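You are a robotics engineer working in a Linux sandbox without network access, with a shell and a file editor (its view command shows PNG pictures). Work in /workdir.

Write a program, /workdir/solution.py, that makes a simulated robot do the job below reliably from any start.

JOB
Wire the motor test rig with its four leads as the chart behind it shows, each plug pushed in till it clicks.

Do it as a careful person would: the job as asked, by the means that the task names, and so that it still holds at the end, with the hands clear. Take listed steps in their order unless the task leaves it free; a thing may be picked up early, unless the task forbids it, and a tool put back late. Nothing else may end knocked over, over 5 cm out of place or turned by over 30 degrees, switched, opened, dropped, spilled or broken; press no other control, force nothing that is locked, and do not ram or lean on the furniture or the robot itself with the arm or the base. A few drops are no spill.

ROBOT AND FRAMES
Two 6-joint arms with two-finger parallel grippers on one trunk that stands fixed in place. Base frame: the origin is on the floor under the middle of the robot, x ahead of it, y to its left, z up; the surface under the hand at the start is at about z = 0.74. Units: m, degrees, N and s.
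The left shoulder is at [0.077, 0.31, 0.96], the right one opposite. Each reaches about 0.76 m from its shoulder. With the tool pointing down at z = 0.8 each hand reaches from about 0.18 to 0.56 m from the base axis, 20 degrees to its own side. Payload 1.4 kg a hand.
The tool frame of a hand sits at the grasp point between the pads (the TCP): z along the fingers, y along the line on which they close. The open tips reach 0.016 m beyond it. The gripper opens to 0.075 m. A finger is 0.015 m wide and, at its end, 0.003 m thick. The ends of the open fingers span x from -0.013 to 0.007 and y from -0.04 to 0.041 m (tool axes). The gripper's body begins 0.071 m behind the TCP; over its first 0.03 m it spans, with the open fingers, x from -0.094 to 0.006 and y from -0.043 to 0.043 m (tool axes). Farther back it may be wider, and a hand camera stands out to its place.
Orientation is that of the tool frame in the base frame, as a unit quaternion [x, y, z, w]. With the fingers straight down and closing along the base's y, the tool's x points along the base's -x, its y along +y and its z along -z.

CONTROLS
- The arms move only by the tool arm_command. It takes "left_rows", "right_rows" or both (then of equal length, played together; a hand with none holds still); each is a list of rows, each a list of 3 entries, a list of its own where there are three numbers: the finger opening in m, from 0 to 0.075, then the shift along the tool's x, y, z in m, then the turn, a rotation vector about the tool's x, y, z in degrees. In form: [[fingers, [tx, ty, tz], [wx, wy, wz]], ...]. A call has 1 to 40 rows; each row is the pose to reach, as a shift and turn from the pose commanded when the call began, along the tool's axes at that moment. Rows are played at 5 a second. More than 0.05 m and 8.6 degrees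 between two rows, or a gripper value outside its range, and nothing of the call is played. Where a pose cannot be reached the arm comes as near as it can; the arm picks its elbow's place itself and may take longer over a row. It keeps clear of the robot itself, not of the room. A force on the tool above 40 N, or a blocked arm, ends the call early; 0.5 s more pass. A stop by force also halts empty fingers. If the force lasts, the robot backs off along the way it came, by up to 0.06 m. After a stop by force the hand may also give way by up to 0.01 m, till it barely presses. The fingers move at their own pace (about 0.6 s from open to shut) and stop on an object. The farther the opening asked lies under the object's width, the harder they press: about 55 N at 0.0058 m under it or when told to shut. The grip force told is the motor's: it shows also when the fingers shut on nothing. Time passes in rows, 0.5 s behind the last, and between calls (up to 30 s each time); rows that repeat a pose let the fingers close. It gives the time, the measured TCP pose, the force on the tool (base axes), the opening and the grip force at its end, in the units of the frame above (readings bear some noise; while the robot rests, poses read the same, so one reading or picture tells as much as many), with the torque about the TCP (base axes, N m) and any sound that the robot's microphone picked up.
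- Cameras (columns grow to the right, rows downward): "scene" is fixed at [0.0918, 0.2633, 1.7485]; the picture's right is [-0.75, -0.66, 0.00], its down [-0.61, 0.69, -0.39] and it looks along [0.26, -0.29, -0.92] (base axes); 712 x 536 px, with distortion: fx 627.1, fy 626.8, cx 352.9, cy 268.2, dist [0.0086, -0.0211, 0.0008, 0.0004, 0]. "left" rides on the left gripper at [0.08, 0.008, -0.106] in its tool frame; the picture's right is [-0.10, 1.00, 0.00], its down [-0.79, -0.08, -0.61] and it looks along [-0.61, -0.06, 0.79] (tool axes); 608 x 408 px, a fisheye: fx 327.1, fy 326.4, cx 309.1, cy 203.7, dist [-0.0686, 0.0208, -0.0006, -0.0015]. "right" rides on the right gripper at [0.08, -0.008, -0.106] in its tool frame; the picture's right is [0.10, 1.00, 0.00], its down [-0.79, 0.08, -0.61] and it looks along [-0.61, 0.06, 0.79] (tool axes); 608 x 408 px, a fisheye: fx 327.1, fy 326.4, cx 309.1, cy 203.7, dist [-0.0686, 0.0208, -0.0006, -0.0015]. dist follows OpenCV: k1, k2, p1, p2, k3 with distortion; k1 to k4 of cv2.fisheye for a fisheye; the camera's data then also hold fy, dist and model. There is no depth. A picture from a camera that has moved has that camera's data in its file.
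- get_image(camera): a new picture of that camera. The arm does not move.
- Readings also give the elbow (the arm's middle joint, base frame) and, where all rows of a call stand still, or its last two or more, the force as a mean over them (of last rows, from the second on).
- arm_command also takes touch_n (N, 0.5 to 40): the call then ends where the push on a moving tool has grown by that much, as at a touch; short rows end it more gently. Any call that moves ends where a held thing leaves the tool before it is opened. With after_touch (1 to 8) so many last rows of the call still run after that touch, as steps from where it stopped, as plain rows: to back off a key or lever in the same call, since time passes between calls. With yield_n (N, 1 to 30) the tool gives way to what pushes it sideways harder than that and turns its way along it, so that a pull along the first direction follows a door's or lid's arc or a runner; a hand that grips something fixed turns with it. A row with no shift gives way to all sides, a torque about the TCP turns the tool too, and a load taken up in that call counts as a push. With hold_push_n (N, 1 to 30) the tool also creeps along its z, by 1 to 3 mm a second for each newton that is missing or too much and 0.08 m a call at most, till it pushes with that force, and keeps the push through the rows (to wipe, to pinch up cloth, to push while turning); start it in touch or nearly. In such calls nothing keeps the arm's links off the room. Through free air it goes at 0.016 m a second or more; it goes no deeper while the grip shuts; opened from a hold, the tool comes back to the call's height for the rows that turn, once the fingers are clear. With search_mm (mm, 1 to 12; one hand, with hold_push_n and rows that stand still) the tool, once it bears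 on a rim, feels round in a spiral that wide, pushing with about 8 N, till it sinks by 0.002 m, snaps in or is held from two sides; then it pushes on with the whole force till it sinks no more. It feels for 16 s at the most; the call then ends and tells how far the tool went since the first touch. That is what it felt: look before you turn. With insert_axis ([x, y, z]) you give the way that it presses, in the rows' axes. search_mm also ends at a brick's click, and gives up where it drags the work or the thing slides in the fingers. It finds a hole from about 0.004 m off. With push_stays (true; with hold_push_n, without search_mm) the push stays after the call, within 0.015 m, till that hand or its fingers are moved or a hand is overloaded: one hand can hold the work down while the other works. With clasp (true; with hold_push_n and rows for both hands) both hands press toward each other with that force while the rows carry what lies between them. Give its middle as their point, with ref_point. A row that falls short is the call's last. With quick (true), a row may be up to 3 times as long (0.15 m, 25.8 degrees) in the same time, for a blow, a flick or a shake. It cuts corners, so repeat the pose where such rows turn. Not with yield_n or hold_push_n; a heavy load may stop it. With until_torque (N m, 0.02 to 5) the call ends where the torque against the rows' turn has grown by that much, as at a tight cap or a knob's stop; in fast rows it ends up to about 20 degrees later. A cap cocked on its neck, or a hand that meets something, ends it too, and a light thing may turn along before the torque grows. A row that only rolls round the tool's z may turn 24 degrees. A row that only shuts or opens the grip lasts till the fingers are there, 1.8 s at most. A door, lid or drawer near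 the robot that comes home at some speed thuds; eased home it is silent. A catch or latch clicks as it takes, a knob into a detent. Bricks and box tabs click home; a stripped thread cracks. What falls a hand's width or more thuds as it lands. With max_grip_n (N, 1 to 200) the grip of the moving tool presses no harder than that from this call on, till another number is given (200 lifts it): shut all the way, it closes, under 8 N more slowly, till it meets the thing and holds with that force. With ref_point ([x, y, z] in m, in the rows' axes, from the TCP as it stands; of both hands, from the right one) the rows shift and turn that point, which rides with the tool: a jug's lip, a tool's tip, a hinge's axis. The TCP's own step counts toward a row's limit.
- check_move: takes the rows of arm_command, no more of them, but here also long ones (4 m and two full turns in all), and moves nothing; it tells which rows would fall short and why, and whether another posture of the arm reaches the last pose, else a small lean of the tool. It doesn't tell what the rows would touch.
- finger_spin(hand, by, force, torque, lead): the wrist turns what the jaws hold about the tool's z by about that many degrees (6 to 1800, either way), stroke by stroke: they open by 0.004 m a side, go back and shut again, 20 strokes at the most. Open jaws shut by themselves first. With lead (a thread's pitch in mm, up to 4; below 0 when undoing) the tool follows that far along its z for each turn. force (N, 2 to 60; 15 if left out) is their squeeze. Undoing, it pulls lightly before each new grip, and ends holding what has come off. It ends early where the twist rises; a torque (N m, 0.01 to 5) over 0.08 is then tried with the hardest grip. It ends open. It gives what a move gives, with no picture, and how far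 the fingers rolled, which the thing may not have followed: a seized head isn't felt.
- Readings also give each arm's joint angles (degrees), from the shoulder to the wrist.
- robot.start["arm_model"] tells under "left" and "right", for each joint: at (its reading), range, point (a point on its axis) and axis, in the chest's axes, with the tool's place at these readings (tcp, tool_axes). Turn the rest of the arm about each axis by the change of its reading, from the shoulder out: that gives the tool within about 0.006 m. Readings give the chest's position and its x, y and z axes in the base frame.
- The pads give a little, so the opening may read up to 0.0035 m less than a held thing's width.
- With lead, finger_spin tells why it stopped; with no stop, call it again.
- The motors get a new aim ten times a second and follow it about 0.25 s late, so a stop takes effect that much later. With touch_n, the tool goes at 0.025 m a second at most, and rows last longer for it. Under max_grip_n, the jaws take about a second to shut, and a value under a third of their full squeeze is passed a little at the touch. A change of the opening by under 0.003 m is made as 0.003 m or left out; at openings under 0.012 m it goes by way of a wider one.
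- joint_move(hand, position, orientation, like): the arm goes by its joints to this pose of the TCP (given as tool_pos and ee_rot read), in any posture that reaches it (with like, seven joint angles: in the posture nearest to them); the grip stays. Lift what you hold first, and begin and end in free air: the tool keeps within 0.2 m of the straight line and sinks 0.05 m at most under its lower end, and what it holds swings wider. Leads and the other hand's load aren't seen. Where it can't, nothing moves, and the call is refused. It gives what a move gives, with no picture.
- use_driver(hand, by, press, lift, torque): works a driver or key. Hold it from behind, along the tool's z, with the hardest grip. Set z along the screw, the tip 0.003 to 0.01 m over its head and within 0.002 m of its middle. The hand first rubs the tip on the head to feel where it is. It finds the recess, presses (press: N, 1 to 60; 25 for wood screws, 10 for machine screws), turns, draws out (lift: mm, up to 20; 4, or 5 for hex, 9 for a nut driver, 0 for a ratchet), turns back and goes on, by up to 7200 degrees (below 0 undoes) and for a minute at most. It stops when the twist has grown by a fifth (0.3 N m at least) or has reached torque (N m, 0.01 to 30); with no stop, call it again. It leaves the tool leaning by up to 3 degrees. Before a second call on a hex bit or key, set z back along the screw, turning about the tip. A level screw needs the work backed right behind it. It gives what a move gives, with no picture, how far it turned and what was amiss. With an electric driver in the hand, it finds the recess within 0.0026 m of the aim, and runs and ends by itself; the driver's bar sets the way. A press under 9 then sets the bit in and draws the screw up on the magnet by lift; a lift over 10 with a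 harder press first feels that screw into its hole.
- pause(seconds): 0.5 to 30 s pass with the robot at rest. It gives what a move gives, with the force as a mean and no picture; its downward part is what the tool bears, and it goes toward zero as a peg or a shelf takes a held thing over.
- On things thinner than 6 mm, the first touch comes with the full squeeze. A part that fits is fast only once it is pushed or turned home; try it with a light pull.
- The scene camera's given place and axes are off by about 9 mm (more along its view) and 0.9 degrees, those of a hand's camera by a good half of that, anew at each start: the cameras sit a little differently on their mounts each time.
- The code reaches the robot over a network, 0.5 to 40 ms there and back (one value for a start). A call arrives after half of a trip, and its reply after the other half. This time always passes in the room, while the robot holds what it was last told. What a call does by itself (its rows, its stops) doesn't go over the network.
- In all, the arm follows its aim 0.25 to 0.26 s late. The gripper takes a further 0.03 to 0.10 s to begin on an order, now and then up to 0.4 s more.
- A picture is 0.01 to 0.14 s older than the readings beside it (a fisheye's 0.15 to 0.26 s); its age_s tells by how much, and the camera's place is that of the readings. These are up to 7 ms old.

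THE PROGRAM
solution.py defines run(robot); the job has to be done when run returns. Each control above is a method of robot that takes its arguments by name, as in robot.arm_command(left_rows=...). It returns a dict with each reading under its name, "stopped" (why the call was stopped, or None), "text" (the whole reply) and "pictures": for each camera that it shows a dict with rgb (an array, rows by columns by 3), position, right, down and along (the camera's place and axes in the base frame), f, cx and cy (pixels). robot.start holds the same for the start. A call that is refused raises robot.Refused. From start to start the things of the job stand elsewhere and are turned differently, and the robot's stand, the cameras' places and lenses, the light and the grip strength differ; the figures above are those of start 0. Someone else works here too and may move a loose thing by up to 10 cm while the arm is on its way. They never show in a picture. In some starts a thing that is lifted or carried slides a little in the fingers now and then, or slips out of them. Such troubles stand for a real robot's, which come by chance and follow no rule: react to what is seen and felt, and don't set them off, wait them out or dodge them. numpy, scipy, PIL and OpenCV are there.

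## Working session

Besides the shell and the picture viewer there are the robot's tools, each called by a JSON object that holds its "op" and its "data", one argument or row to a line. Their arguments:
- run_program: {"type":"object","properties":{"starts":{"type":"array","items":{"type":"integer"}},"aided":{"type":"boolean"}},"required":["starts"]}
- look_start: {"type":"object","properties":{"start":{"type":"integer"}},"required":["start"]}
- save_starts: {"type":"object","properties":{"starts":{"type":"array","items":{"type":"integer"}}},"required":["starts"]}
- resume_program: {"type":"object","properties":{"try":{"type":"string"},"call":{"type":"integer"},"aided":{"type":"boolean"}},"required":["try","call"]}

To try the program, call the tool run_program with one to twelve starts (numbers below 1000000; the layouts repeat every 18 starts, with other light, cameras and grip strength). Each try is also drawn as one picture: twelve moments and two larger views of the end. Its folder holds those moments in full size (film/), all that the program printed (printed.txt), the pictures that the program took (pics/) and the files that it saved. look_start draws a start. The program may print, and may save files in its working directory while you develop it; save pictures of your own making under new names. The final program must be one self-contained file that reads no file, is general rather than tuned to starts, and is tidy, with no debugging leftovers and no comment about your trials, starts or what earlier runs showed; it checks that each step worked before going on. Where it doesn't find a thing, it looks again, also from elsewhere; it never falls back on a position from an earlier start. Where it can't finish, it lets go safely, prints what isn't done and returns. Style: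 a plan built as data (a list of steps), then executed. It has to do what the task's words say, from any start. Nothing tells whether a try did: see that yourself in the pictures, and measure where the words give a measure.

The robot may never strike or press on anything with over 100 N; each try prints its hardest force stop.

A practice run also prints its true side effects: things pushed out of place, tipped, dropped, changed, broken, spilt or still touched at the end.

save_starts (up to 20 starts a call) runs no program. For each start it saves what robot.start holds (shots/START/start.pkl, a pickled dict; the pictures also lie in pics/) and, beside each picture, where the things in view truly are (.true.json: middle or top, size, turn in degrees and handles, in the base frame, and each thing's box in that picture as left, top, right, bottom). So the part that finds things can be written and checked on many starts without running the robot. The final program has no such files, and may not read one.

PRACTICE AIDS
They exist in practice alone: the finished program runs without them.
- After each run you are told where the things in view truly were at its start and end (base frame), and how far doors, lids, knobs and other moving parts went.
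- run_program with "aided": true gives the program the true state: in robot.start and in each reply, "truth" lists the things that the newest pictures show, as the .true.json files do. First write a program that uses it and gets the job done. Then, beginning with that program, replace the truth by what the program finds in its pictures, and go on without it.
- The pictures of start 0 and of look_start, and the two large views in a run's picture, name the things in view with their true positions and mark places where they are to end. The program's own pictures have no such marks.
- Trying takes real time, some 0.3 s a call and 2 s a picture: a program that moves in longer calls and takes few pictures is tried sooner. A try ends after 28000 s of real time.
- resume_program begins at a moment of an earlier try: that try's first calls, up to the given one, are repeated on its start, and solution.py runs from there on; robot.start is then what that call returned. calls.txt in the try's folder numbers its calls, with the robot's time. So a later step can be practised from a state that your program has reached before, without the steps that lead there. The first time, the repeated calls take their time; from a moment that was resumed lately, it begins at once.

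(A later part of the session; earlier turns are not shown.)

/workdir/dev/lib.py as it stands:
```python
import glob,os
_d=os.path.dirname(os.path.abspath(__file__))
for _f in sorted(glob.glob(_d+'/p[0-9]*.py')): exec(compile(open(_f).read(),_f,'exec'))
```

```bash
cd /workdir/dev && cat p5_kin.py p5_zconsts.py p6_arm.py
```

```text
# ---------------------------------------------------------------- the arms

class Chain:
    """An arm's kinematics over its six joints, in the base frame; angles in degrees."""

    def __init__(self, model, chest):
        self.moving = [i for i, axis in enumerate(model["axis"]) if np.linalg.norm(axis) > 0.5]
        self.rest = np.array(model["at"])[self.moving]
        self.limits = np.array(model["range"])[self.moving]
        self.points = apply(chest, model["point"])[self.moving]
        axes = np.array(model["axis"])[self.moving] @ chest[:3, :3].T
        self.axes = axes / np.linalg.norm(axes, axis=1, keepdims=True)
        tool_axes = Rotation.from_matrix(np.array(model["tool_axes"]).T).as_matrix()
        self.tool = chest @ pose(tool_axes, model["tcp"])

    def forward(self, angles):
        """The tool's pose, and how it turns and shifts with each joint (per degree)."""
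        frame, axes, points = np.eye(4), [], []
        for point, axis, angle in zip(self.points, self.axes, np.radians(angles - self.rest)):
            axes.append(frame[:3, :3] @ axis)
            points.append(apply(frame, point))
            rotation = rotation_of(axis * angle)
            frame = frame @ pose(rotation, point - rotation @ point)
        tool = frame @ self.tool
        return tool, np.radians(np.c_[axes, np.cross(axes, tool[:3, 3] - points)].T)

    def solve(self, goal, start):
        """Joint angles within their ranges that come nearest to the goal, and whether they reach it."""
        angles, weight = np.array(start, float), np.array([0.2, 0.2, 0.2, 1, 1, 1])
        for _ in range(40):
            tool, slopes = self.forward(angles)
            error, slopes = difference(goal, tool) * weight, slopes * weight[:, None]
            if np.linalg.norm(error) < 2e-5:
                return angles, True
            step = np.linalg.solve(slopes.T @ slopes + 1e-9 * np.eye(6), slopes.T @ error)
            angles = np.clip(angles + step / max(1, np.abs(step).max() / 15), *self.limits.T)
        return angles, False


# Where the rig is first looked for, and how far off joints (degrees), rig and camera mount (radians, metres) may be.
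BENCH = np.array([0.50, -0.02, 0.74])
DOUBTS = np.r_[1.5, 1.5, 1.5, 2.0, 2.0, 2.0, np.radians([0.3, 0.3, 1.5]), 0.03, 0.05, 0.004,
               np.radians([0.35, 0.35, 0.35]), 0.005, 0.005, 0.005]
STIFFNESS = np.radians([80, 80, 80, 10, 10, 10])  # N m a degree
EASY_POSTURE = np.array([-20.0, 35, 100, 30, 90, 0])
JOINT_MARGINS = np.array([4, 4, 16, 3, 4, 3])


class Friction:
    """How far each joint rests from its command: at `centre - band` after turning forward, `centre + band` after back."""

    def __init__(self):
        self.values = np.c_[np.zeros(6), [0.35, 1.4, 1.1, 0.8, 0.7, 0.85]]
        self.cover = np.array([np.diag([doubt, doubt]) ** 2 for doubt in (0.1, 0.4, 0.3, 0.2, 0.15, 0.15)])

    def lead(self, ways):
        """How far the command has to run ahead of joints that turn these ways."""
        return ways * self.values[:, 1] - self.values[:, 0]

    def learn(self, travel, ways, lead, sliding):
        drift = np.minimum(0.04 * np.sqrt(travel) + 0.03, 0.3) * np.array([0.3, 1, 1, 0.5, 0.4, 0.4])
        self.cover += drift[:, None, None] ** 2 * np.diag([0.3, 1.0])
        surprise = lead - self.lead(ways)
        for j in np.flatnonzero(sliding | (ways * surprise > 0)):
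            slopes = np.array([-1.0, ways[j]])
            gain = self.cover[j] @ slopes / (slopes @ self.cover[j] @ slopes + 0.02 ** 2)
            self.values[j] += gain * surprise[j]
            self.cover[j] -= np.outer(gain, slopes @ self.cover[j])
        self.values[:, 1] = np.clip(self.values[:, 1], 0.1, 3.0)

    def forget_centre(self):
        self.values[:, 0] = 0
        self.cover[:, 0, 0] += 1.0


class Setback(Exception):
    """Something didn't go as planned; the step is begun again from a new look."""


class Arm:
    """One arm with its camera. Poses are true ones in the rig frame, as far as the pictures have taught them.

    `errors` holds what is being learnt: the joints' offsets, the rig's place and the camera's place on the hand.
    """

    def __init__(self, robot, side):
        self.robot, self.side, self.outward = robot, side, 1 if side == "left" else -1
        start = robot.start
        self.chain = Chain(start["arm_model"][side], pose(np.array(start["chest axes"]).T, start["chest position"]))
        self.heard = ""
        self.read(start)
        self.command, self.grip, self.seen_at = self.angles, min(self.opening, 0.075), self.angles
        self.friction = Friction()
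        view = View(start["pictures"][side])
        self.nominal_mount = inverse(self.chain.forward(self.angles)[0]) @ view.reported
        self.errors, self.cover = np.zeros(18), np.diag(DOUBTS ** 2)
        self.find_fingers(view)

    def read(self, reply):
        tool = pose(Rotation.from_quat(reply[self.side + "_ee_rot"]).as_matrix(), reply[self.side + "_tool_pos"])
        self.angles = self.chain.solve(tool, np.array(reply[self.side + "_joint angles"])[self.chain.moving])[0]
        self.opening = reply[self.side + "_opening"]
        self.heard += str(reply.get("heard") or "")

    # ---- where things are

    def rig(self, errors):
        return nudged(pose(None, BENCH), errors[6:12])

    def tool_for(self, errors):
        return inverse(self.rig(errors)) @ self.chain.forward(self.angles + errors[:6])[0]

    def mount_for(self, errors):
        return nudged(self.nominal_mount, errors[12:])

    def camera_for(self, errors):
        return self.tool_for(errors) @ self.mount_for(errors)

    @property
    def tool(self):
        return self.tool_for(self.errors)

    @property
    def mount(self):
        return self.mount_for(self.errors)

    def angles_for(self, goal, near):
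        return self.chain.solve(self.rig(self.errors) @ goal, near + self.errors[:6])[0] - self.errors[:6]

    def strain(self, goal):
        """How awkward a pose is for this arm: 0 with room to spare in every joint, 1 or more where it is out of reach."""
        angles, reached = self.chain.solve(self.rig(self.errors) @ goal, EASY_POSTURE * [self.outward, 1, 1, 1, 1, 1])
        room = np.minimum(angles - self.chain.limits[:, 0], self.chain.limits[:, 1] - angles)
        return float(np.exp(1 - room / JOINT_MARGINS).max()) if reached else np.inf

    # ---- looking

    def learn(self, predict, measure):
        """Correct the errors by a pose that `measure(guess, covariance)` finds; it gives None where it finds none."""
        guess = predict(self.errors)
        slopes = np.array([difference(predict(self.errors + probe), guess) / 1e-4 for probe in 1e-4 * np.eye(18)]).T
        before = slopes @ self.cover @ slopes.T
        found = measure(guess, before)
        if found is None:
            return False
        gain = self.cover @ slopes.T @ np.linalg.inv(before)
        self.errors = self.errors + gain @ difference(found[0], guess)
        for _ in range(2):
            self.errors += gain @ difference(found[0], predict(self.errors))
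        self.cover = self.cover - gain @ (before - found[1]) @ gain.T
        return True

    def find_fingers(self, view):
        def measure(guess, cover):
            mount, rest, share = find_mount(view, guess, cover, self.opening)
            return (mount, rest) if share > 0.45 else None
        return self.learn(self.mount_for, measure)

    def find_rig(self, view):
        def measure(guess, cover):
            if np.trace(cover[3:, 3:]) < 0.015 ** 2:
                camera, rest, view.marks = fine_camera(view, guess, cover, guess)
            if len(view.marks) < 5:
                camera, rest, view.marks = fine_camera(view, guess, cover, rough_camera(view, guess, cover))
            return (camera, rest) if len(view.marks) >= 3 else None
        return self.learn(self.camera_for, measure)

    def look(self, fingers=False):
        """Take a picture and work out where it was taken from."""
        view = View(self.robot.get_image(camera=self.side)["pictures"][self.side])
        self.cover[:6, :6] += np.diag(0.04 ** 2 + 0.06 ** 2 * np.minimum(np.abs(self.angles - self.seen_at), 30))
        self.seen_at = self.angles
        if fingers:
            self.find_fingers(view)
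        view.free &= ~hand_mask(view, self.mount, self.opening)
        self.find_rig(view)
        view.pose = self.camera_for(self.errors)
        return view

    def forget_rig(self):
        self.errors[:12] = 0
        self.cover[:12, :], self.cover[:, :12] = 0, 0
        self.cover[:12, :12] = np.diag(DOUBTS[:12] ** 2)

    # ---- moving

    def send(self, commands):
        """Play joint commands as rows, cut short enough for the robot. Tells whether they ran to their end."""
        steps = []
        for last, command in zip([self.command] + commands, commands):
            step = difference(self.chain.forward(command)[0], self.chain.forward(last)[0])
            count = int(max(np.linalg.norm(step[3:]) / 0.044, np.degrees(np.linalg.norm(step[:3])) / 7.6)) + 1
            steps += list(np.linspace(last, command, count + 1)[1:])
        for first in range(0, len(steps), 40):
            origin = inverse(self.chain.forward(self.command)[0])
            shifts = [origin @ self.chain.forward(step)[0] for step in steps[first:first + 40]]
            rows = [[self.grip, shift[:3, 3].tolist(), Rotation.from_matrix(shift[:3, :3]).as_rotvec(degrees=True).tolist()]
                    for shift in shifts]
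            reply = self.robot.arm_command(**{self.side + "_rows": rows})
            self.read(reply)
            if reply["stopped"]:
                self.command = self.angles
                self.friction.forget_centre()
                return False
            self.command = steps[first:first + 40][-1]
        return True

    def play(self, track, rest=3, daring=1.0, free=True):
        """Take the joints along this track, with the command leading them as their friction asks."""
        start = self.angles
        lead, ways, turned_at, commands = self.command - start, np.zeros(6), start, []
        for before, after in zip([start] + track, track):
            new_ways = np.where(np.abs(after - before) > 0.02, np.sign(after - before), ways)
            turned_at, ways = np.where(new_ways != ways, before, turned_at), new_ways
            wanted = self.friction.lead(ways)
            lead = np.where(ways != 0, wanted - (1 - daring) * np.clip(wanted - lead, -2, 2) / 2, lead)
            commands.append(after + lead)
        if not self.send(commands + commands[-1:] * rest):
            raise Setback(f"the {self.side} arm was stopped")
        if free:
            self.friction.learn(np.abs(self.angles - start), ways, self.command - self.angles,
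                                ways * (self.angles - turned_at) > 0.1)

    def follow(self, goals, pace=0.03, **manner):
        """Move straight through these poses at `pace` metres a row."""
        track, here = [self.angles], self.tool
        for goal in goals:
            step = difference(goal, here)
            count = int(max(np.linalg.norm(step[3:]) / pace, np.degrees(np.linalg.norm(step[:3])) / 6)) + 1
            for part in np.arange(1, count + 1) / count:
                track.append(self.angles_for(nudged(here, part * step), track[-1]))
            here = goal
        self.play(track[1:], **manner)

    def travel(self, goal, level, pace=0.03):
        """Rise to this level, cross over and come down to the goal."""
        up, over = (shifted(place, z=max(0, level - place[2, 3])) for place in (self.tool, goal))
        self.follow([up, up, over, over, goal], pace)
        if distance(self.tool, goal) > 0.03:
            raise Setback(f"the {self.side} hand didn't get where it was sent")

    def settle(self, goal, within):
        """Top up a move till the hand rests at the goal."""
        for _ in range(3):
            if distance(self.tool, goal) > within:
                self.follow([goal], rest=2, daring=0.85)

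    def dab(self, goal, free=False):
        """Draw back and creep forward to the goal, every joint arriving from one side so that it comes to rest exactly."""
        end = self.angles_for(goal, self.angles)
        begin = self.angles_for(shifted(goal, x=-0.012), end)
        run_up = np.where(end >= begin, 1, -1) * np.maximum(0, 0.5 - np.abs(end - begin) / 2)
        clear = self.angles_for(shifted(self.tool, x=-0.006), self.angles)
        creep = [begin + (end - begin) * part - run_up * max(0, 1 - 2 * part) for part in np.linspace(0, 1, 9)]
        self.play([clear, clear, creep[0]] + creep, rest=1, free=free)

    def pressing(self, goal, point, force):
        """The command under which the soft joints rest at the goal while `point` (tool axes) presses on the rig."""
        angles = self.angles_for(goal, self.angles)
        ways = np.clip((self.angles_for(shifted(goal, x=0.002), angles) - angles) / 0.05, -1, 1)
        tool, slopes = self.chain.forward(angles + self.errors[:6])
        push = force * self.rig(self.errors)[:3, 0]
        torques = np.degrees(slopes).T @ np.r_[np.cross(tool[:3, :3] @ point, push), push]
        return angles + self.friction.lead(ways) + torques / STIFFNESS

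    def push(self, goal, point, force):
        """Press toward the rig with this force for a moment, and ease off again."""
        light, firm = self.pressing(goal, point, 1.0), self.pressing(goal, point, force)
        self.send(list(np.linspace(light, firm, int(force / 5) + 2)) + [firm, firm, light, light])

    def fingers(self, opening):
        self.grip = opening
        self.send([self.command] * 4)
```

```bash
cd /workdir/dev && cat p7_table.py p8_grasps.py xlib.py
```

```text
# ---------------------------------------------------------------- the table

CELL = 0.002
CORNER = np.array([-0.34, -0.34])
GRID = CORNER + CELL * np.stack(np.mgrid[:170, :340], axis=-1)

# What the hand keeps clear of, as ranges of x, y and z: the rig, its base, and whatever stands to the right of it.
FIXTURES = [((0.0, 0.2), (right, left), (0, top)) for left, right, top, _, _ in MODULES] + [
    ((-0.006, 0.2), (-0.262, 0.262), (0, 0.012)), ((0.025, 0.2), (-0.262, 0.262), (0, 0.13)),
    ((-0.24, 0.1), (-0.6, -0.308), (0, 0.02)), ((-0.24, 0.1), (-0.6, -0.318), (0, 0.062))]


def socket_pose(socket):
    return pose(None, (0, SOCKETS[socket], SOCKET_HEIGHT))


def cells(points):
    index = np.clip(np.rint((points[..., :2] - CORNER) / CELL).astype(int), 0, np.array(GRID.shape[:2]) - 1)
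    return index[..., 0], index[..., 1]


def clearances(blocked):
    """For each cell, how far away the nearest blocked one is."""
    return CELL * np.minimum(cv2.distanceTransform((~blocked).astype(np.uint8), cv2.DIST_L2, 5), 50)


@dataclass(eq=False)
class Plug:
    """A plug that isn't in a socket yet. It is `fresh` if it has been seen since the last thing was moved."""
    kind: Kind
    lead: str
    pose: np.ndarray = None
    fresh: bool = False

    def footprint(self):
        local = apply(inverse(self.pose), np.dstack([GRID, np.zeros(GRID.shape[:2])]))
        nose = (local[..., 0] > 0) & (local[..., 0] < self.kind.nose[0]) & (np.abs(local[..., 1]) < self.kind.nose[1] / 2)
        return nose | (np.abs(local[..., 0] + self.kind.body[0] / 2) < self.kind.body[0] / 2) & (
            np.abs(local[..., 1]) < self.kind.body[1] / 2)


class Table:
    """What is known of the loose plugs, the cords and the sockets that have been filled."""

    def __init__(self, leads):
        self.plugs = [Plug(kind, lead) for lead, kind in leads.items() for _ in range(2)]
        self.seated = {}
        self.cords = {kind: np.zeros(GRID.shape[:2], bool) for kind in KINDS}

    def disturbed(self):
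        for plug in self.plugs:
            plug.fresh = False

    def take_in(self, view):
        """Bring plugs and cords up to date from a picture taken from above."""
        floor = view.on_level(np.mgrid[:view.width, :view.height].T, 0.005).reshape(view.height, view.width, 3)
        region = (view.free & (floor[..., 0] < -0.008) & (floor[..., 0] > -0.33) & (np.abs(floor[..., 1]) < 0.31)
                  & (np.abs(floor[..., 1] - view.pose[1, 3]) < 0.25))
        for socket, kind in self.seated.items():
            region &= ~silhouette(view, plug_parts(kind), socket_pose(socket), 3)
        inner = cv2.erode(region.astype(np.uint8), np.ones((7, 7))) > 0
        bodies = np.zeros(region.shape, bool)
        for kind in KINDS:
            known = [plug for plug in self.plugs if plug.kind is kind]
            found = [place for _, place in find_plugs(view, kind, region)] if known else []
            self.match(known, [place for place in found if shows_whole(view, inner, kind, place)],
                       lambda place: shows_whole(view, inner, kind, place))
            for place in found:
                bodies |= silhouette(view, plug_parts(kind)[0 if kind.round else 2:], place, 2)
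        pixels = view.project(np.dstack([GRID, np.full(GRID.shape[:2], 0.003)]))
        seen = view.shows(pixels) & (sample(region.astype(np.float32), pixels) > 0.9)
        for kind in KINDS:
            self.cords[kind][seen] = sample(cord_likeness(view, kind) * ~bodies, pixels)[seen] > 0.4

    @staticmethod
    def match(known, found, in_sight):
        """Give each pose that was found to the plug that it most likely belongs to."""
        def cost(plug, place):
            if plug.pose is None:
                return 0.02 ** 2
            gap = distance(plug.pose, place)
            return gap ** 2 + (0 if gap < 0.02 or in_sight(plug.pose) else 0.1 ** 2)

        costs = np.array([[cost(plug, place) for place in found] for plug in known]).reshape(len(known), len(found))
        for row, column in zip(*linear_sum_assignment(costs)):
            known[row].pose, known[row].fresh = found[column], True

    def pair_up(self, kind):
        """Sort the four plugs of two leads of one colour into pairs by following their cords; the left pair first."""
        plugs = [plug for plug in self.plugs if plug.kind is kind]
        toll = np.where(self.cords[kind], 0.01, 1.0)
        index = np.arange(toll.size).reshape(toll.shape)
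        a, b = np.r_[index[1:].ravel(), index[:, 1:].ravel()], np.r_[index[:-1].ravel(), index[:, :-1].ravel()]
        tails = [index[cells(apply(plug.pose, (-0.04, 0, 0)))] for plug in plugs]
        graph = csr_matrix((np.minimum(toll.flat[a], toll.flat[b]), (a, b)), shape=(toll.size, toll.size))
        gaps = dijkstra(graph, directed=False, indices=tails)[:, tails]
        pairs = min((((0, 1), (2, 3)), ((0, 2), (1, 3)), ((0, 3), (1, 2))), key=lambda two: gaps[two[0]] + gaps[two[1]])
        return sorted(([plugs[i] for i in pair] for pair in pairs), key=lambda pair: -sum(p.pose[1, 3] for p in pair))


def shows_whole(view, region, kind, place):
    """Whether both ends of a plug's body lie in this region of the picture."""
    pixels = view.project(apply(place, [[(0, 0, 0), (-kind.body[0], 0, 0)]]))
    return bool((view.shows(pixels) & (sample(region.astype(np.float32), pixels) > 0.5)).all())


# ---------------------------------------------------------------- choosing how to take a plug

@dataclass(frozen=True)
class Hold:
    """A way to take a lying plug: the hand's lean, its place along the plug, and whether it faces the cord."""
    pitch: float
    along: float
    price: float
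    backward: bool = False

    @property
    def on_body(self):
        return self.along > -0.03

    def width(self, kind):
        return kind.body[1] if self.on_body else 0.008

    def tool(self, kind, aside=0.0):
        """The tool in the plug's frame, with the fingertips just off the table."""
        lean = np.radians(self.pitch)
        height = 0.0014 + FINGER[0][0] * np.cos(lean) + FINGER_BACK * np.sin(lean) - kind.body[2] / 2
        return hand_pose((self.along, aside, height), self.pitch, 180 * self.backward)


PLUGGING_HOLDS = [Hold(38, -0.0238, 0.0), Hold(44, -0.0245, 0.05), Hold(32, -0.0228, 0.08)]
CARRYING_HOLDS = [Hold(25, -0.020, 0.0), Hold(0, -0.015, 0.02), Hold(0, -0.013, 0.06, True),
                  Hold(25, -0.044, 0.15), Hold(0, -0.043, 0.15), Hold(0, -0.038, 0.2, True)]
# How much wider than the plug the fingers open, and how far off its middle they come down.
STRADDLES = [(0.020, 0), (0.013, 0), (0.008, 0), (0.014, 0.0035), (0.014, -0.0035)]
CAMERA_HOUSING = ((0.062, 0.108), (-0.026, 0.026), (-0.135, -0.092))
DETOUR = 0.35


@dataclass
class Grasp:
    plug: Plug
    arm: Arm
    hold: Hold
    aside: float
    opening: float
    cost: float
    target: np.ndarray = None  # where the plug is to be laid down; None if it goes straight into its socket

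    def tool(self, place):
        return place @ self.hold.tool(self.plug.kind, self.aside)


@lru_cache(None)
def hand_points(opening):
    """Points along the edges of the fingers, their rail and the camera, in tool axes."""
    ends = np.concatenate([part.ends for part in gripper(opening) + [block(*CAMERA_HOUSING)]])
    return np.concatenate([np.linspace(a, b, 7) for a, b in ends])


def risk(clearance):
    return np.exp(-clearance / 0.002)


class Surroundings:
    """How much room there is round one plug: to the other plugs, to the cords and to all that stands higher."""

    def __init__(self, table, plug):
        self.kind = plug.kind
        others = [other.footprint() for other in table.plugs if other is not plug and other.pose is not None]
        self.plugs = clearances(np.any(others + [np.zeros(GRID.shape[:2], bool)], axis=0))
        self.cords = clearances(np.any(list(table.cords.values()), axis=0))
        self.boxes = np.array(FIXTURES + [((-0.055, 0), (SOCKETS[socket] - kind.body[1] / 2, SOCKETS[socket] + kind.body[1] / 2),
                                           (0, SOCKET_HEIGHT + 0.006)) for socket, kind in table.seated.items()])

    def headroom(self, points):
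        outside = np.maximum(self.boxes[..., 0] - points[:, None], points[:, None] - self.boxes[..., 1])
        return outside[..., :2].max(-1).clip(outside[..., 2] * (points[:, None, 2] > 0.005) - (points[:, None, 2] <= 0.005)).min()

    def grasp_risk(self, place, hold, extra, aside):
        """The risk of fingers that come down like this hitting something, or of a cord getting between them."""
        tool = place @ hold.tool(self.kind, aside)
        points = apply(tool, hand_points(round(hold.width(self.kind) + extra, 4)))
        low = points[points[:, 2] < 0.012]
        local = apply(inverse(place), low)
        inside = 0.006 if hold.on_body else 0.009
        swept = [apply(place, local * (1, part, 1))[np.abs(local[:, 1] * part) > inside] for part in (1, 0.75, 0.5)]
        cords = self.cords[cells(np.concatenate(swept))].min(initial=1.0)
        return (risk(extra / 2 - abs(aside)) + risk(self.plugs[cells(low)].min()) + 0.6 * risk(cords)
                + 2 * risk(self.headroom(points) - 0.001))

    def best_straddle(self, place, hold):
        cost, extra, aside = min((self.grasp_risk(place, hold, *straddle), *straddle) for straddle in STRADDLES)
        return cost + hold.price, hold.width(self.kind) + extra, aside

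    def spots(self):
        """Poses for laying the plug down, with how crowded each is."""
        patch = np.array([(x, y, 0) for x in np.arange(-0.036, 0.013, 0.004) for y in np.arange(-0.02, 0.021, 0.004)])
        for x, y, heading in product(np.arange(-0.24, -0.05, 0.015), np.arange(-0.26, 0.245, 0.015), range(-90, 91, 30)):
            place = lying(self.kind, x, y, heading)
            index = cells(apply(place, patch))
            yield place, risk(self.plugs[index].min()) + (risk(self.cords[index]).mean() ** 0.5)


def plugging_grasps(arms, around, plug, place, socket):
    """The ways to take a plug that lies at `place` such that the same arm can put it into the socket."""
    for hold in PLUGGING_HOLDS:
        cost, opening, aside = around.best_straddle(place, hold)
        for arm in arms:
            strains = [arm.strain(where @ hold.tool(plug.kind)) for where in (place, socket_pose(socket))]
            if max(strains) < 1:
                yield Grasp(plug, arm, hold, aside, opening, cost + sum(strains) + 0.3 * distance(place, socket_pose(socket)))


def carrying_grasps(arms, around, plug, socket):
    """The ways to take a plug and lay it where it can be taken for its socket."""
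    takes = []
    for hold in CARRYING_HOLDS:
        cost, opening, aside = around.best_straddle(plug.pose, hold)
        takes += [Grasp(plug, arm, hold, aside, opening, cost + strain) for arm in arms
                  if (strain := arm.strain(plug.pose @ hold.tool(plug.kind))) < 1]
    takes.sort(key=lambda take: take.cost)
    able = [arm for arm in arms if arm.strain(socket_pose(socket) @ PLUGGING_HOLDS[1].tool(plug.kind)) < 1]
    spots = [(crowd + 0.8 * distance(place, plug.pose) + 0.6 * distance(place, socket_pose(socket))
              + 0.001 * abs(heading_of(place)), place) for place, crowd in around.spots()]
    spots.sort(key=lambda spot: spot[0])
    for take in takes[:4]:
        for cost, place in spots[:600:3]:
            onward = min((arm.strain(place @ PLUGGING_HOLDS[0].tool(plug.kind)) for arm in able), default=np.inf)
            if onward < 0.15 and take.arm.strain(take.tool(place)) < 0.3 and (
                    around.best_straddle(place, PLUGGING_HOLDS[0])[0] < 0.7):
                yield replace(take, cost=take.cost + DETOUR + cost, target=place)
                break


def choose_grasp(arms, table, plugs, socket, failed):
    """The best way to bring one of these plugs to the socket, or at least nearer to it."""
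    def price(grasp):
        return grasp.cost + 0.3 * failed.count((grasp.plug, grasp.hold))

    rooms = {plug: Surroundings(table, plug) for plug in plugs}
    grasps = [grasp for plug in plugs for grasp in plugging_grasps(arms, rooms[plug], plug, plug.pose, socket)]
    if min(map(price, grasps), default=np.inf) > DETOUR + 0.15:
        grasps += [grasp for plug in plugs for grasp in carrying_grasps(arms, rooms[plug], plug, socket)]
    return min(grasps, key=price, default=None)


from lib import *
import pickle,time
np.set_printoptions(linewidth=200,suppress=True)
def hand(p,pitch=30,yaw=0.0,roll=0.0): return pose(turn('z',yaw)@turn('x',roll)@turn('y',180-pitch),p)
def dd(a,b):
    d=difference(a,b); return f'{np.degrees(d[:3]).round(2)} {(d[3:]*1000).round(1)}'
class Logged:
    def __init__(s,robot): s.robot=robot; s.start=robot.start; s.Refused=robot.Refused; s.log=[]; s.last=robot.start; s.tag=''
    def __getattr__(s,name):
        def call(**kw):
            r=getattr(s.robot,name)(**kw); s.log.append(dict(name=name,kw=kw,r=r,state=s.last,tag=s.tag))
            if 'time' in r: s.last=r
            return r
        return call
    def note(s,**kw): s.log[-1].update(kw)
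    def save(s): pickle.dump(dict(log=s.log,start=s.start),open('log.pkl','wb'))
def overlay(v,camera,kind,place,hand=None,size=100,z=4):
    c=v.project(apply(place,[-0.01,0,0]),camera)
    im=cv2.resize(cv2.getRectSubPix(np.clip(v.rgb,0,255).astype(np.uint8),(size,size),tuple(c)),None,fx=z,fy=z,interpolation=cv2.INTER_CUBIC)
    p=plug_edges(v,camera,kind,place,hand)[0]
    for u in v.project(apply(place,p),camera): 
        u=np.rint((u-c+(size-1)/2+0.5)*z-0.5).astype(int)
        if (u>=0).all() and (u<size*z-1).all(): im[u[1]:u[1]+2,u[0]:u[0]+2]=(255,0,255)
    return np.ascontiguousarray(im[::-1,::-1,::-1])
def sheet(T,n,name='/workdir/view/a.png'):
    T=list(T)
    while len(T)%n: T.append(T[0]*0)
    cv2.imwrite(name,np.vstack([np.hstack(T[k:k+n]) for k in range(0,len(T),n)]))
ORIGIN=np.array([0.490,-0.024,0.74])
LYING=np.diag(np.r_[np.radians([0.5,0.5,5]),0.004,0.004,0.0005]**2)
def truth_plugs(r): return [t for t in r.get('truth',[]) if 'plug' in t['name']]
def look(A):
    v=A.picture(); g=A.camera_for(A.errors); ok=A.place_view(v); A.robot.note(errors=A.errors.copy(),pose=v.pose,mount=A.mount,marks=len(v.marks))
    return v
def lying(v,kind,g,cov=LYING):
    f,rest,sh=fine_plug(v,v.pose,kind,g,cov,rough_plug(v,v.pose,kind,g,cov)); print('   plug',dd(f,g),round(sh,2)); return f
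def held(A,v,kind,g):
    cov=np.diag(np.r_[np.radians([1.5,4,1.5]),0.002,0.0007,0.002]**2)
    f,rest,sh=fine_plug(v,A.mount,kind,g,cov,rough_plug(v,A.mount,kind,g,cov,A.opening),A.opening)
    A.robot.note(held=f,kind=kind.name); return f
def grasp_of(kind,pitch=35): return hand([-0.0235,0,0.0182-kind.body[2]/2],pitch)
def shift(p,x=0,y=0,z=0): return pose(None,[x,y,z])@p
def pick(A,kind,c,yaw,v):
    c=np.array(c)-ORIGIN; c[2]=kind.body[2]/2
    p=lying(v,kind,pose(turn('z',yaw),c)@pose(None,[0.011,0,0])); G=grasp_of(kind)
    A.grip=0.04; A.follow([shift(p@G,z=0.03)],rest=5); v=look(A); p=lying(v,kind,p)
    A.follow([shift(p@G,z=0.003)],pace=0.008,rest=4); print('down',dd(A.tool,p@G),A.force); v=look(A); p=lying(v,kind,p)
    A.settle(p@G); print('settled',dd(A.tool,p@G),A.force); v=look(A)
    h=inverse(A.tool)@p; A.fingers(0.0); A.fingers(0.0); print('grip',A.opening,A.reply[A.side+'_gripper_force']); v=look(A); h=held(A,v,kind,h)
    A.follow([shift(A.tool,z=0.05)],pace=0.015,rest=4); v=look(A); h=held(A,v,kind,h)
    return h
def sock(name,x=0): return pose(None,[x,SOCKETS[name],SOCKET_HEIGHT])
def sound(r): return [l for l in r['text'].split('\n') if not l.startswith(('left','right','chest','time'))]
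KP=np.radians([80,80,80,10,10,10])
def press(A,goal,F,point,rows=3):
    q=A.angles_for(goal,A.angles)[0]; q2=A.angles_for(shift(goal,x=0.002),q)[0]
    T,J=A.chain.forward(q+A.errors[:6]); J=np.degrees(J); Rr=A.rig(A.errors)[:3,:3]
    f=Rr@np.array([F,0,0]); m=np.cross(T[:3,:3]@point,f)
    tau=J.T@np.r_[m,f]
    ways=np.clip((q2-q)/0.05,-1,1)
    c=q+A.friction.lead(ways)+tau/KP
    return A.send([A.command+(c-A.command)*k for k in (0.5,1)]+[c]*rows)
def approach(A,kind,h,S,dy=0,dz=0):
    n=kind.nose[0]; tgt=lambda x:shift(sock(S,x),y=dy,z=dz)@inverse(h)
    A.follow([shift(tgt(-n-0.03),z=0.02),tgt(-n-0.022)],pace=0.02,rest=5); v=look(A); h=held(A,v,kind,h)
    for x in (0.010,0.005,0.002):
        A.follow([tgt(-n-x)],pace=0.004,rest=3); v=look(A); h=held(A,v,kind,h); print('at',dd(A.tool@h,sock(S)))
    return h
def insert(A,kind,h,S,top=30):
    for F in range(0,top+1,3):
        x=min((A.tool@h)[0,3]+0.003,0)
        press(A,sock(S,x)@inverse(h),F,h[:3,3]); 
        v=A.picture(); A.place_view(v); A.robot.note(mount=A.mount); h2=held(A,v,kind,h); print('F',F,A.force,sound(A.reply),dd(A.tool@h2,sock(S)))
        if A.reply['stopped'] or 'click' in A.reply['text']: break
    press(A,A.tool,0,h[:3,3]); print('eased',A.force,dd(A.tool@h2,sock(S)))
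    A.fingers(0.035); v=look(A)
    A.follow([shift(A.tool,x=-0.01,z=0.06)],rest=4); return look(A)
def keep(name,robot,**kw):
    st={k:({a:b for a,b in v.__dict__.items() if a not in('robot','reply')} if isinstance(v,Arm) else v) for k,v in kw.items()}
    pickle.dump(st,open(f'/workdir/dev/state_{name}.pkl','wb')); print('kept',name,'after call',len(robot.log))
def restore(name,robot):
    st=pickle.load(open(f'/workdir/dev/state_{name}.pkl','rb'))
    for k,v in st.items():
        if isinstance(v,dict) and 'chain' in v:
            A=Arm.__new__(Arm); A.__dict__.update(v); A.robot=robot; st[k]=A
    return st
def true_near(r,c):
    T=truth_plugs(r)
    if not T: return None
    t=min(T,key=lambda t:np.linalg.norm(np.array(t['centre'])-ORIGIN-c)); return ((np.array(t['centre'])-ORIGIN-c)*1000).round(1),t['yaw'],t.get('tilt')
def push_lead(A,q,F,point):
    T,J=A.chain.forward(q+A.errors[:6]); J=np.degrees(J); f=A.rig(A.errors)[:3,:3]@np.array(F,float)
    return J.T@np.r_[np.cross(T[:3,:3]@point,f),f]/KP
def tap(A,goal,back=0.012,n=6,corr=np.zeros(6)):
    q=A.angles_for(goal,A.angles)[0]; q0=A.angles_for(shift(goal,x=-back),q)[0]
    ways=np.where(q>=q0,1.,-1.); extra=np.maximum(0,0.5-np.abs(q-q0)/2)
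    s=q0-ways*extra
    away=np.where(s>=A.angles,1.,-1.)
    cb=[A.angles+(s-A.angles)*t+A.friction.lead(away) for t in (0.25,0.5,0.75,1,1)]
    cf=[q0+(q-q0)*t-ways*extra*max(0,1-2*t)+A.friction.lead(ways)+corr for t in np.arange(1,n+1)/n]
    A.send(cb+cf+cf[-1:]*2); return q,ways
import json
def origin_of(s):
    s%=18; return np.array({1:(0.49,-0.074),2:(0.49,-0.074),3:(0.54,0.076),16:(0.54,0.076),7:(0.54,-0.024)}.get(s,(0.49,-0.024))+(0.74,))
def start_truth(s):
    T={}
    for f in glob.glob(f'/workdir/shots/{s}/pics/*.true.json'):
        d=json.load(open(f)); d=d if isinstance(d,list) else d.get('things',d)
        for t in d: T[t['name'],tuple(t['centre'])]=t
    return list(T.values())
```

```bash
cd /workdir && ls runs runs/013_start0 runs/013_start0/pics view start0/pics && cat runs/013_start0/calls.txt | head -60 && cat solution.py && cat dev/t29.py dev/t30.py dev/t27.py
```

```text
runs:
002_start12
003_start0
004_start0
005_start0
006_start0
007_start0
008_start0
009_start0
010_start0
011_start0
012_start0
013_start0
014_start0
015_start0

runs/013_start0:
calls.txt
film
film.png
log.pkl
pics
printed.txt
solution.py

runs/013_start0/pics:
061_right.json
061_right.png
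063_right.json
063_right.png
066_right.json
066_right.png
068_right.json
068_right.png
071_right.json
071_right.png
073_right.json
073_right.png
076_right.json
076_right.png

start0/pics:
000_left.json
000_left.png
000_right.json
000_right.png
000_scene.json
000_scene.png

view:
a.png
b.png
sc0.png
sc1.png
sc2.png
1 2.8 s arm_command
2 2.8 s get_image
3 5.7 s arm_command
4 5.7 s get_image
5 7.9 s arm_command
6 7.9 s get_image
7 9.2 s arm_command
8 10.3 s arm_command
9 11.4 s arm_command
10 11.4 s get_image
11 13.0 s arm_command
12 14.3 s arm_command
13 14.3 s get_image
14 16.5 s arm_command
15 16.5 s get_image
16 20.0 s arm_command
17 20.0 s get_image
18 22.0 s arm_command
19 22.0 s get_image
20 23.8 s arm_command
21 23.9 s get_image
22 25.3 s arm_command
23 25.3 s get_image
24 28.4 s arm_command
25 28.4 s get_image
26 31.6 s arm_command
27 31.7 s get_image
28 34.9 s arm_command
29 34.9 s get_image
30 38.1 s arm_command
31 38.1 s get_image
32 41.3 s arm_command
33 41.3 s get_image
34 44.6 s arm_command
35 44.6 s get_image
36 47.8 s arm_command
37 47.8 s get_image
38 51.0 s arm_command
39 51.0 s get_image
40 54.3 s arm_command
41 54.3 s get_image
42 57.5 s arm_command
43 57.5 s get_image
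44 60.7 s arm_command
45 60.7 s get_image
46 63.9 s arm_command
47 64.0 s get_image
48 66.7 s arm_command
49 66.7 s get_image
50 69.9 s arm_command
51 69.9 s get_image
52 73.6 s arm_command
53 73.6 s get_image
54 77.4 s arm_command
55 77.4 s get_image
56 81.7 s arm_command
57 81.7 s get_image
58 84.7 s arm_command
59 84.7 s get_image
import sys; sys.path.insert(0,'/workdir/dev')
from xlib import *
def run(robot):
    robot=Logged(robot)
    try: work(robot)
    finally: robot.save()
def work(robot):
    R=Arm(robot,'right'); L=Arm(robot,'left')
    R.grip=0.04; R.follow([hand([-0.16,-0.15,0.18],8)],rest=6); v=R.picture(); R.find_fingers(v); R.place_view(v)
    L.grip=0.075; L.follow([hand([-0.16,0.25,0.18],8)],rest=6); v=L.picture(); L.find_fingers(v); L.place_view(v)
    R.follow([hand([-0.10,-0.06,0.06],35)],rest=6); look(R)
    L.follow([hand([-0.19,0.12,0.14],35,-70)],rest=6); look(L); robot.note(other=R.tool)
    R.follow([hand([-0.12,-0.06,0.08],10,-70)],rest=6); look(R); look(L); robot.note(other=R.tool)
from xlib import *
V=pickle.load(open('startviews.pkl','rb'))
for s in range(18):
    st=pickle.load(open(f'../shots/{s}/start.pkl','rb')); TT=[t for t in start_truth(s) if 'plug' in t['name']]
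    for side in('left','right'):
        v=View(st['pictures'][side]); v.pose,v.free,ok=V[s,side]
        if (s,side)==(10,'right'): continue
        t0=time.time()
        vv,uu=np.mgrid[:v.height,:v.width]; P=v.on_level(np.c_[uu.ravel(),vv.ravel()],0.005).reshape(v.height,v.width,3)
        region=v.free&(P[...,0]<-0.008)&(P[...,0]>-0.32)&(np.abs(P[...,1])<0.305)
        out=[]
        for kind in KINDS:
            for score,p in find_plugs(v,kind,region):
                c=apply(p,[(kind.nose[0]-0.036)/2,0,0])+origin_of(s); t=min(TT,key=lambda t:np.linalg.norm(c-t['centre']))
                dy=(np.degrees(np.arctan2(p[1,0],p[0,0]))-t['yaw']-90+180)%360-180
                bad='!!!' if abs(dy)>8 or np.linalg.norm(c-t['centre'])>0.008 or not t['name'].startswith(kind.name) else ''
                out.append(f"{kind.name[:3]} {score:.2f} {np.linalg.norm(c-t['centre'])*1000:.0f} {dy:.0f}{bad}")
        print(s,side[0],round(time.time()-t0,1),' | '.join(out))
from xlib import *
D=pickle.load(open('../runs/015_start0/log.pkl','rb')); T=[]
for e in D['log']:
    if 'other' in e:
        v=View(e['r']['pictures']['left']); v.pose=e['pose']; im=cv2.resize((255*(v.rgb/200).clip(0,1)**0.6).astype(np.uint8),None,fx=2,fy=2,interpolation=cv2.INTER_CUBIC)
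        cam=pose(np.array([[0.10,1,0],[-0.79,0.08,-0.61],[-0.61,0.06,0.79]]).T,[0.08,-0.008,-0.106])
        parts=gripper(0.04)+[Solid(apply(cam,block((-0.022,0.022),(-0.022,0.022),(-0.03,0.003)).corners))]
        for p in parts:
            for a,b in p.ends:
                u=v.project(apply(e['other'],np.linspace(a,b,8)))*2+0.5; cv2.polylines(im,[np.rint(u).astype(np.int32)],False,(255,0,255),1)
        T.append(np.ascontiguousarray(im[::-1,::-1,::-1]))
sheet(T,1)
from xlib import *
V=pickle.load(open('startviews.pkl','rb'))
xs=np.arange(-0.02,-0.28,-0.004); ys=np.arange(0.26,-0.28,-0.004)
G=np.stack(np.broadcast_arrays(xs[:,None],ys[None],0.0),-1)
out={}
for s in range(18):
    st=pickle.load(open(f'../shots/{s}/start.pkl','rb'))
    for side in('left','right'):
        v=View(st['pictures'][side]); v.pose,v.free,ok=V[s,side]
        if (s,side)==(10,'right'): continue
        px=v.project(G); m=v.shows(px); tab=np.median(sample(v.rgb,px)[m],0)
        out.setdefault('table',[]).append((tones(tab),tones(tab)))
        gain=np.array([112,132,118])/tab
        for t in start_truth(s):
            if 'plug' in t['name']:
                p=pose(turn('z',t['yaw']+90),np.array(t['centre'])-origin_of(s))
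                for nm,pt in((t['name'],[0,0,0.002]),(t['name'][:-5],[-0.05,0,-0.002])):
                    u=v.project(apply(p,[[pt]]))
                    if v.shows(u)[0,0] and np.linalg.norm(p[:3,3]-v.pose[:3,3])<0.45:
                        patch=sample(v.rgb,u+np.mgrid[-3:4,-3:4].T).reshape(-1,3)
                        c=patch[np.argsort(np.linalg.norm(patch-tab,axis=1))[-6:]].mean(0)
                        out.setdefault(nm,[]).append((tones(c),tones(c*gain)))
for k,a in out.items():
    a=np.array(a); print(k,len(a),'raw',np.median(a[:,0],0).round(2),a[:,0].std(0).round(2),'bal',np.median(a[:,1],0).round(2),a[:,1].std(0).round(2),a[:,1].min(0).round(2),a[:,1].max(0).round(2))
```

View /workdir/start0/pics/000_scene.png

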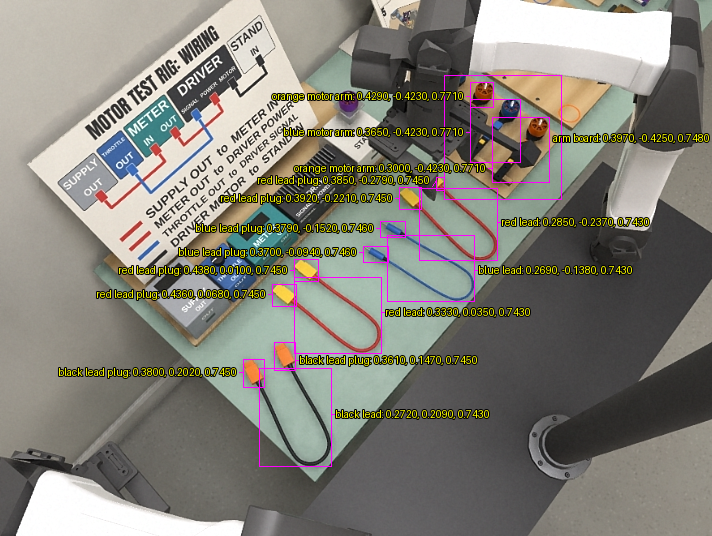

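```bash
cd /workdir && cat runs/013_start0/solution.py; cat runs/013_start0/printed.txt; echo ------; cat runs/009_start0/solution.py; cat runs/009_start0/printed.txt | head -60; cat dev/show.py
```

```text
import sys; sys.path.insert(0,'/workdir/dev')
from xlib import *
def run(robot):
    robot=Logged(robot)
    try: work(robot)
    finally: robot.save()
def work(robot):
    st=restore('red_in',robot); A,h=st['A'],st['h']; kind=RED; S='DRIVER POWER'
    tr=lambda:true_near(robot.log[-1]['r'],apply(sock(S),[(kind.nose[0]-0.036)/2,0,0]))
    def cmd(F,rot=(0,0,0),lat=(0,0)):
        p=A.tool@h; g=pose(turn('xyz',rot),p[:3,3]+[0.002,0,0])@inverse(h)
        q=A.angles_for(g,A.angles)[0]; q2=A.angles_for(shift(g,x=0.002),q)[0]
        return q+A.friction.lead(np.clip((q2-q)/0.05,-1,1))+push_lead(A,q,[F,*lat],h[:3,3])
    for F in (12,16,20,22,24,26,28,30):
        lo,hi=cmd(2,(0,1.5,-0.5)),cmd(F,(0,1.5,-0.5)); n=int(F/3)
        A.send([lo+(hi-lo)*k/n for k in range(n+1)]+[hi]*3+[lo])
        v=look(A); h2=held(A,v,kind,h); print(F,A.reply['time'],A.force,sound(A.reply),dd(A.tool@h2,sock(S)),tr())
        if A.reply['stopped'] or 'click' in A.reply['text']: break
    print(A.reply['text'],{k:v for k,v in A.reply.items() if k not in('pictures','truth','text')})
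12 66.7 [-9.8 -3.9  1.2] [] [-0.57  1.9   0.73] [-10.4  -0.8   0.9] (array([-6. , -1. ,  1.3]), -89.0, 90)
16 69.9 [-9.8 -3.   1.4] [] [-0.14  2.73  0.7 ] [-9.8 -0.8  0.8] (array([-5. , -1. ,  1.3]), -89.0, 90)
20 73.6 [-9.6 -3.   0.9] [] [-0.16  3.56  0.79] [-9.  -0.9  0.7] (array([-5. , -1. ,  1.3]), -89.0, 90)
22 77.4 [-4.5 -1.2  2.4] ['heard: snap'] [0.02 3.12 0.44] [-4.5 -0.6  0.6] (array([-0. ,  0. ,  1.3]), -89.0, 91)
24 81.7 [-10.4  -3.4   5.1] [] [-0.17  3.31  0.37] [-4.3 -0.7  0.5] (array([-0. ,  0. ,  1.3]), -89.0, 90)
26 84.7 [-0.3  1.8  0.7] ['stops so far: 1', 'stopped in row 13 (right hand): the arm was blocked; the commanded pose is now the measured one'] [-0.24  3.34  0.51] [-4.3 -0.6  0.6] (array([-0. ,  0. ,  1.3]), -89.0, 90)
time: 84.7
left_tool_pos: [0.2743, 0.4456, 0.9813]
left_ee_rot: [-0.005, 1.0, 0.004, -0.006]
left_ft_force: [0.0, 0.2, -0.3]
left_wrist_torque: [0.01, 0.0, 0.04]
left_opening: 0.0749
left_gripper_force: 0.1
left_joint angles: [-29.1, 5.6, 0.0, 98.5, 76.2, 90.7, -28.5]
left_elbow: [0.1001, 0.322, 1.2231]
right_tool_pos: [0.4699, -0.1018, 0.7976]
right_ee_rot: [-0.001, 0.957, 0.009, 0.291]
right_ft_force: [-0.3, 1.8, 0.7]
right_wrist_torque: [-0.16, 0.0, -0.08]
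right_opening: 0.0198
right_gripper_force: 55.3
right_joint angles: [28.9, 33.9, 0.0, 107.8, 7.5, 104.6, 24.7]
right_elbow: [0.207, -0.2189, 1.1789]
right joints allow a turn about the tool's z of: [90.0, -150.0]
chest position: [0.0001, -0.0001, 0.96]
chest axes: [[1.0, 0.0, 0.0001], [0.0, 1.0, 0.0], [-0.0001, 0.0, 1.0]]
stops so far: 1
stopped in row 13 (right hand): the arm was blocked; the commanded pose is now the measured one {'stopped': 'stopped in row 13 (right hand): the arm was blocked; the commanded pose is now the measured one', 'time': 84.7, 'left_tool_pos': [0.2743, 0.4456, 0.9813], 'left_ee_rot': [-0.005, 1.0, 0.004, -0.006], 'left_ft_force': [0.0, 0.2, -0.3], 'left_wrist_torque': [0.01, 0.0, 0.04], 'left_opening': 0.0749, 'left_gripper_force': 0.1, 'left_joint angles': [-29.1, 5.6, 0.0, 98.5, 76.2, 90.7, -28.5], 'left_elbow': [0.1001, 0.322, 1.2231], 'right_tool_pos': [0.4699, -0.1018, 0.7976], 'right_ee_rot': [-0.001, 0.957, 0.009, 0.291], 'right_ft_force': [-0.3, 1.8, 0.7], 'right_wrist_torque': [-0.16, 0.0, -0.08], 'right_opening': 0.0198, 'right_gripper_force': 55.3, 'right_joint angles': [28.9, 33.9, 0.0, 107.8, 7.5, 104.6, 24.7], 'right_elbow': [0.207, -0.2189, 1.1789], "right joints allow a turn about the tool's z of": [90.0, -150.0], 'chest position': [0.0001, -0.0001, 0.96], 'chest axes': [[1.0, 0.0, 0.0001], [0.0, 1.0, 0.0], [-0.0001, 0.0, 1.0]], 'stops so far': 1, 'stopped in row 13 (right hand)': 'the arm was blocked; the commanded pose is now the measured one'}
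------
import sys; sys.path.insert(0,'/workdir/dev')
from xlib import *
def run(robot):
    robot=Logged(robot)
    try: work(robot)
    finally: robot.save()
def builtin(A,kind,h,S,F,mm=4):
    ax=(A.tool[:3,:3].T@[1,0,0]).tolist()
    row=[A.grip,[0,0,0],[0,0,0]]
    r=A.robot.arm_command(**{A.side+'_rows':[row]*10},hold_push_n=F,search_mm=mm,insert_axis=ax); A.read(r)
    print('builtin',r['time'],A.force,sound(r),dd(A.tool@h,sock(S)))
    v=look(A); h2=held(A,v,kind,h); print('  ->',dd(A.tool@h2,sock(S)),true_near(A.robot.log[-1]['r'],apply(sock(S),[(kind.nose[0]-0.036)/2,0,0])))
def work(robot):
    A=Arm(robot,'right')
    A.grip=0.04; A.follow([hand([-0.16,-0.15,0.18],8)],rest=6)
    v=A.picture(); print(A.find_fingers(v),A.place_view(v))
    for kind,c,yaw,S in((RED,[0.392,-0.221,0.745],-7,'DRIVER POWER'),(BLUE,[0.37,-0.094,0.746],8,'DRIVER SIGNAL')):
        h=pick(A,kind,c,yaw,v); h=approach(A,kind,h,S); keep(kind.name,robot,A=A,h=h)
        builtin(A,kind,h,S,20)
        A.command=A.angles.copy(); A.fingers(0.035); v=look(A)
        A.follow([shift(A.tool,x=-0.01,z=0.06)],rest=4); look(A)
        A.follow([hand([-0.16,-0.1,0.18],8)],rest=6); v=look(A)
True True
   plug [-0.08  0.13 -0.67] [ 2.3 -0.1 -0.2] 0.88
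   plug [-0.05 -0.    0.13] [-0.4 -0.  -0.1] 0.84
down [ 0.05 -0.15  0.21] [ 2.6 -0.4  5.1] [0.2 1.4 4.5]
   plug [ 0.03 -0.02  0.05] [-0.1  0.1  0. ] 0.77
settled [ 0.07  0.07 -0.17] [ 0.4 -1.2  0.3] [ 2.3  1.4 -5.2]
grip 0.0198 55.7
at [0.07 0.09 0.38] [-23.4   2.1   2.3]
at [-0.2   0.05 -0.41] [-15.5  -0.2   0.7]
at [-0.11  0.8   0.01] [-14.3   0.   -2.3]
kept red after call 23
builtin 43.7 [-17.4  -2.6   4.8] ['the right tool went since the first touch: [0.0029, -0.0004, 0.0]'] [-2.5  15.83  3.15] [-11.5  -0.3 -12.6]
  -> [-2.26 16.36  3.42] [-13.9   0.8 -13.4] (array([-10. ,   1. , -11.7]), -86.0, 73)
   plug [ 0.    0.   -1.26] [ 0.7 -0.6 -0. ] 0.36
   plug [0. 0. 0.] [0. 0. 0.] 0.0
down [ 1.31 -9.27 -0.13] [60.5 19.3 -1.7] [4.4 1.4 0.4]
   plug [ 0.01 -0.02  4.16] [-1.3  1.9 -0.3] 0.17
settled [ 0.58 -4.21 -0.38] [19.5  9.8 -0.5] [ 6.8  3.5 -3.1]
grip 0.0106 55.2
at [-2.36  0.52 -1.49] [-36.8  -8.5  10.8]
at [-0.39 -1.53  0.17] [-26.9  -5.1  10.3]
at [-0.7  -4.35  1.37] [-26.8  -3.8  12.2]
kept blue after call 52
builtin 98.0 [-21.7  -5.2  10. ] ['the right tool went since the first touch: [-0.0013, -0.0002, 0.0007]'] [-1.9   7.76  4.05] [-26.5  -5.2  14.1]
  -> [-1.55  4.69  4.71] [-34.1  -3.3  12.5] (array([-18. ,   0. ,  23.3]), -80.0, 69)
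import sys
from xlib import *
run=sys.argv[1]; D=pickle.load(open(glob.glob(f'../runs/{run}_*/log.pkl')[0],'rb'))
P=[e for e in D['log'] if e['name']=='get_image']
idx=eval(sys.argv[2]) if len(sys.argv)>2 else range(len(P)); full=len(sys.argv)>3 and sys.argv[3]=='full'
T=[]
for i in idx:
    e=P[i]; h=e['kw']['camera']; v=View(e['r']['pictures'][h])
    if full: im=np.ascontiguousarray(v.rgb.astype(np.uint8)[::-1,::-1,::-1]) if h!='scene' else cv2.resize(v.rgb.astype(np.uint8)[...,::-1],(608,408))
    elif 'held' in e:
        kind={k.name:k for k in(RED,BLUE,BLACK)}[e['kind']]; im=overlay(v,e['mount'],kind,e['held'],e['state'][h+'_opening'],size=130,z=3)
    else: im=np.ascontiguousarray(cv2.resize(v.rgb.astype(np.uint8)[110:240,250:380],None,fx=3,fy=3,interpolation=cv2.INTER_CUBIC)[::-1,::-1,::-1])
    cv2.putText(im,f"{i} {e.get('tag','')}",(5,20),0,0.6,(255,255,255),2); T.append(im)
sheet(T,3 if full else 4)
```

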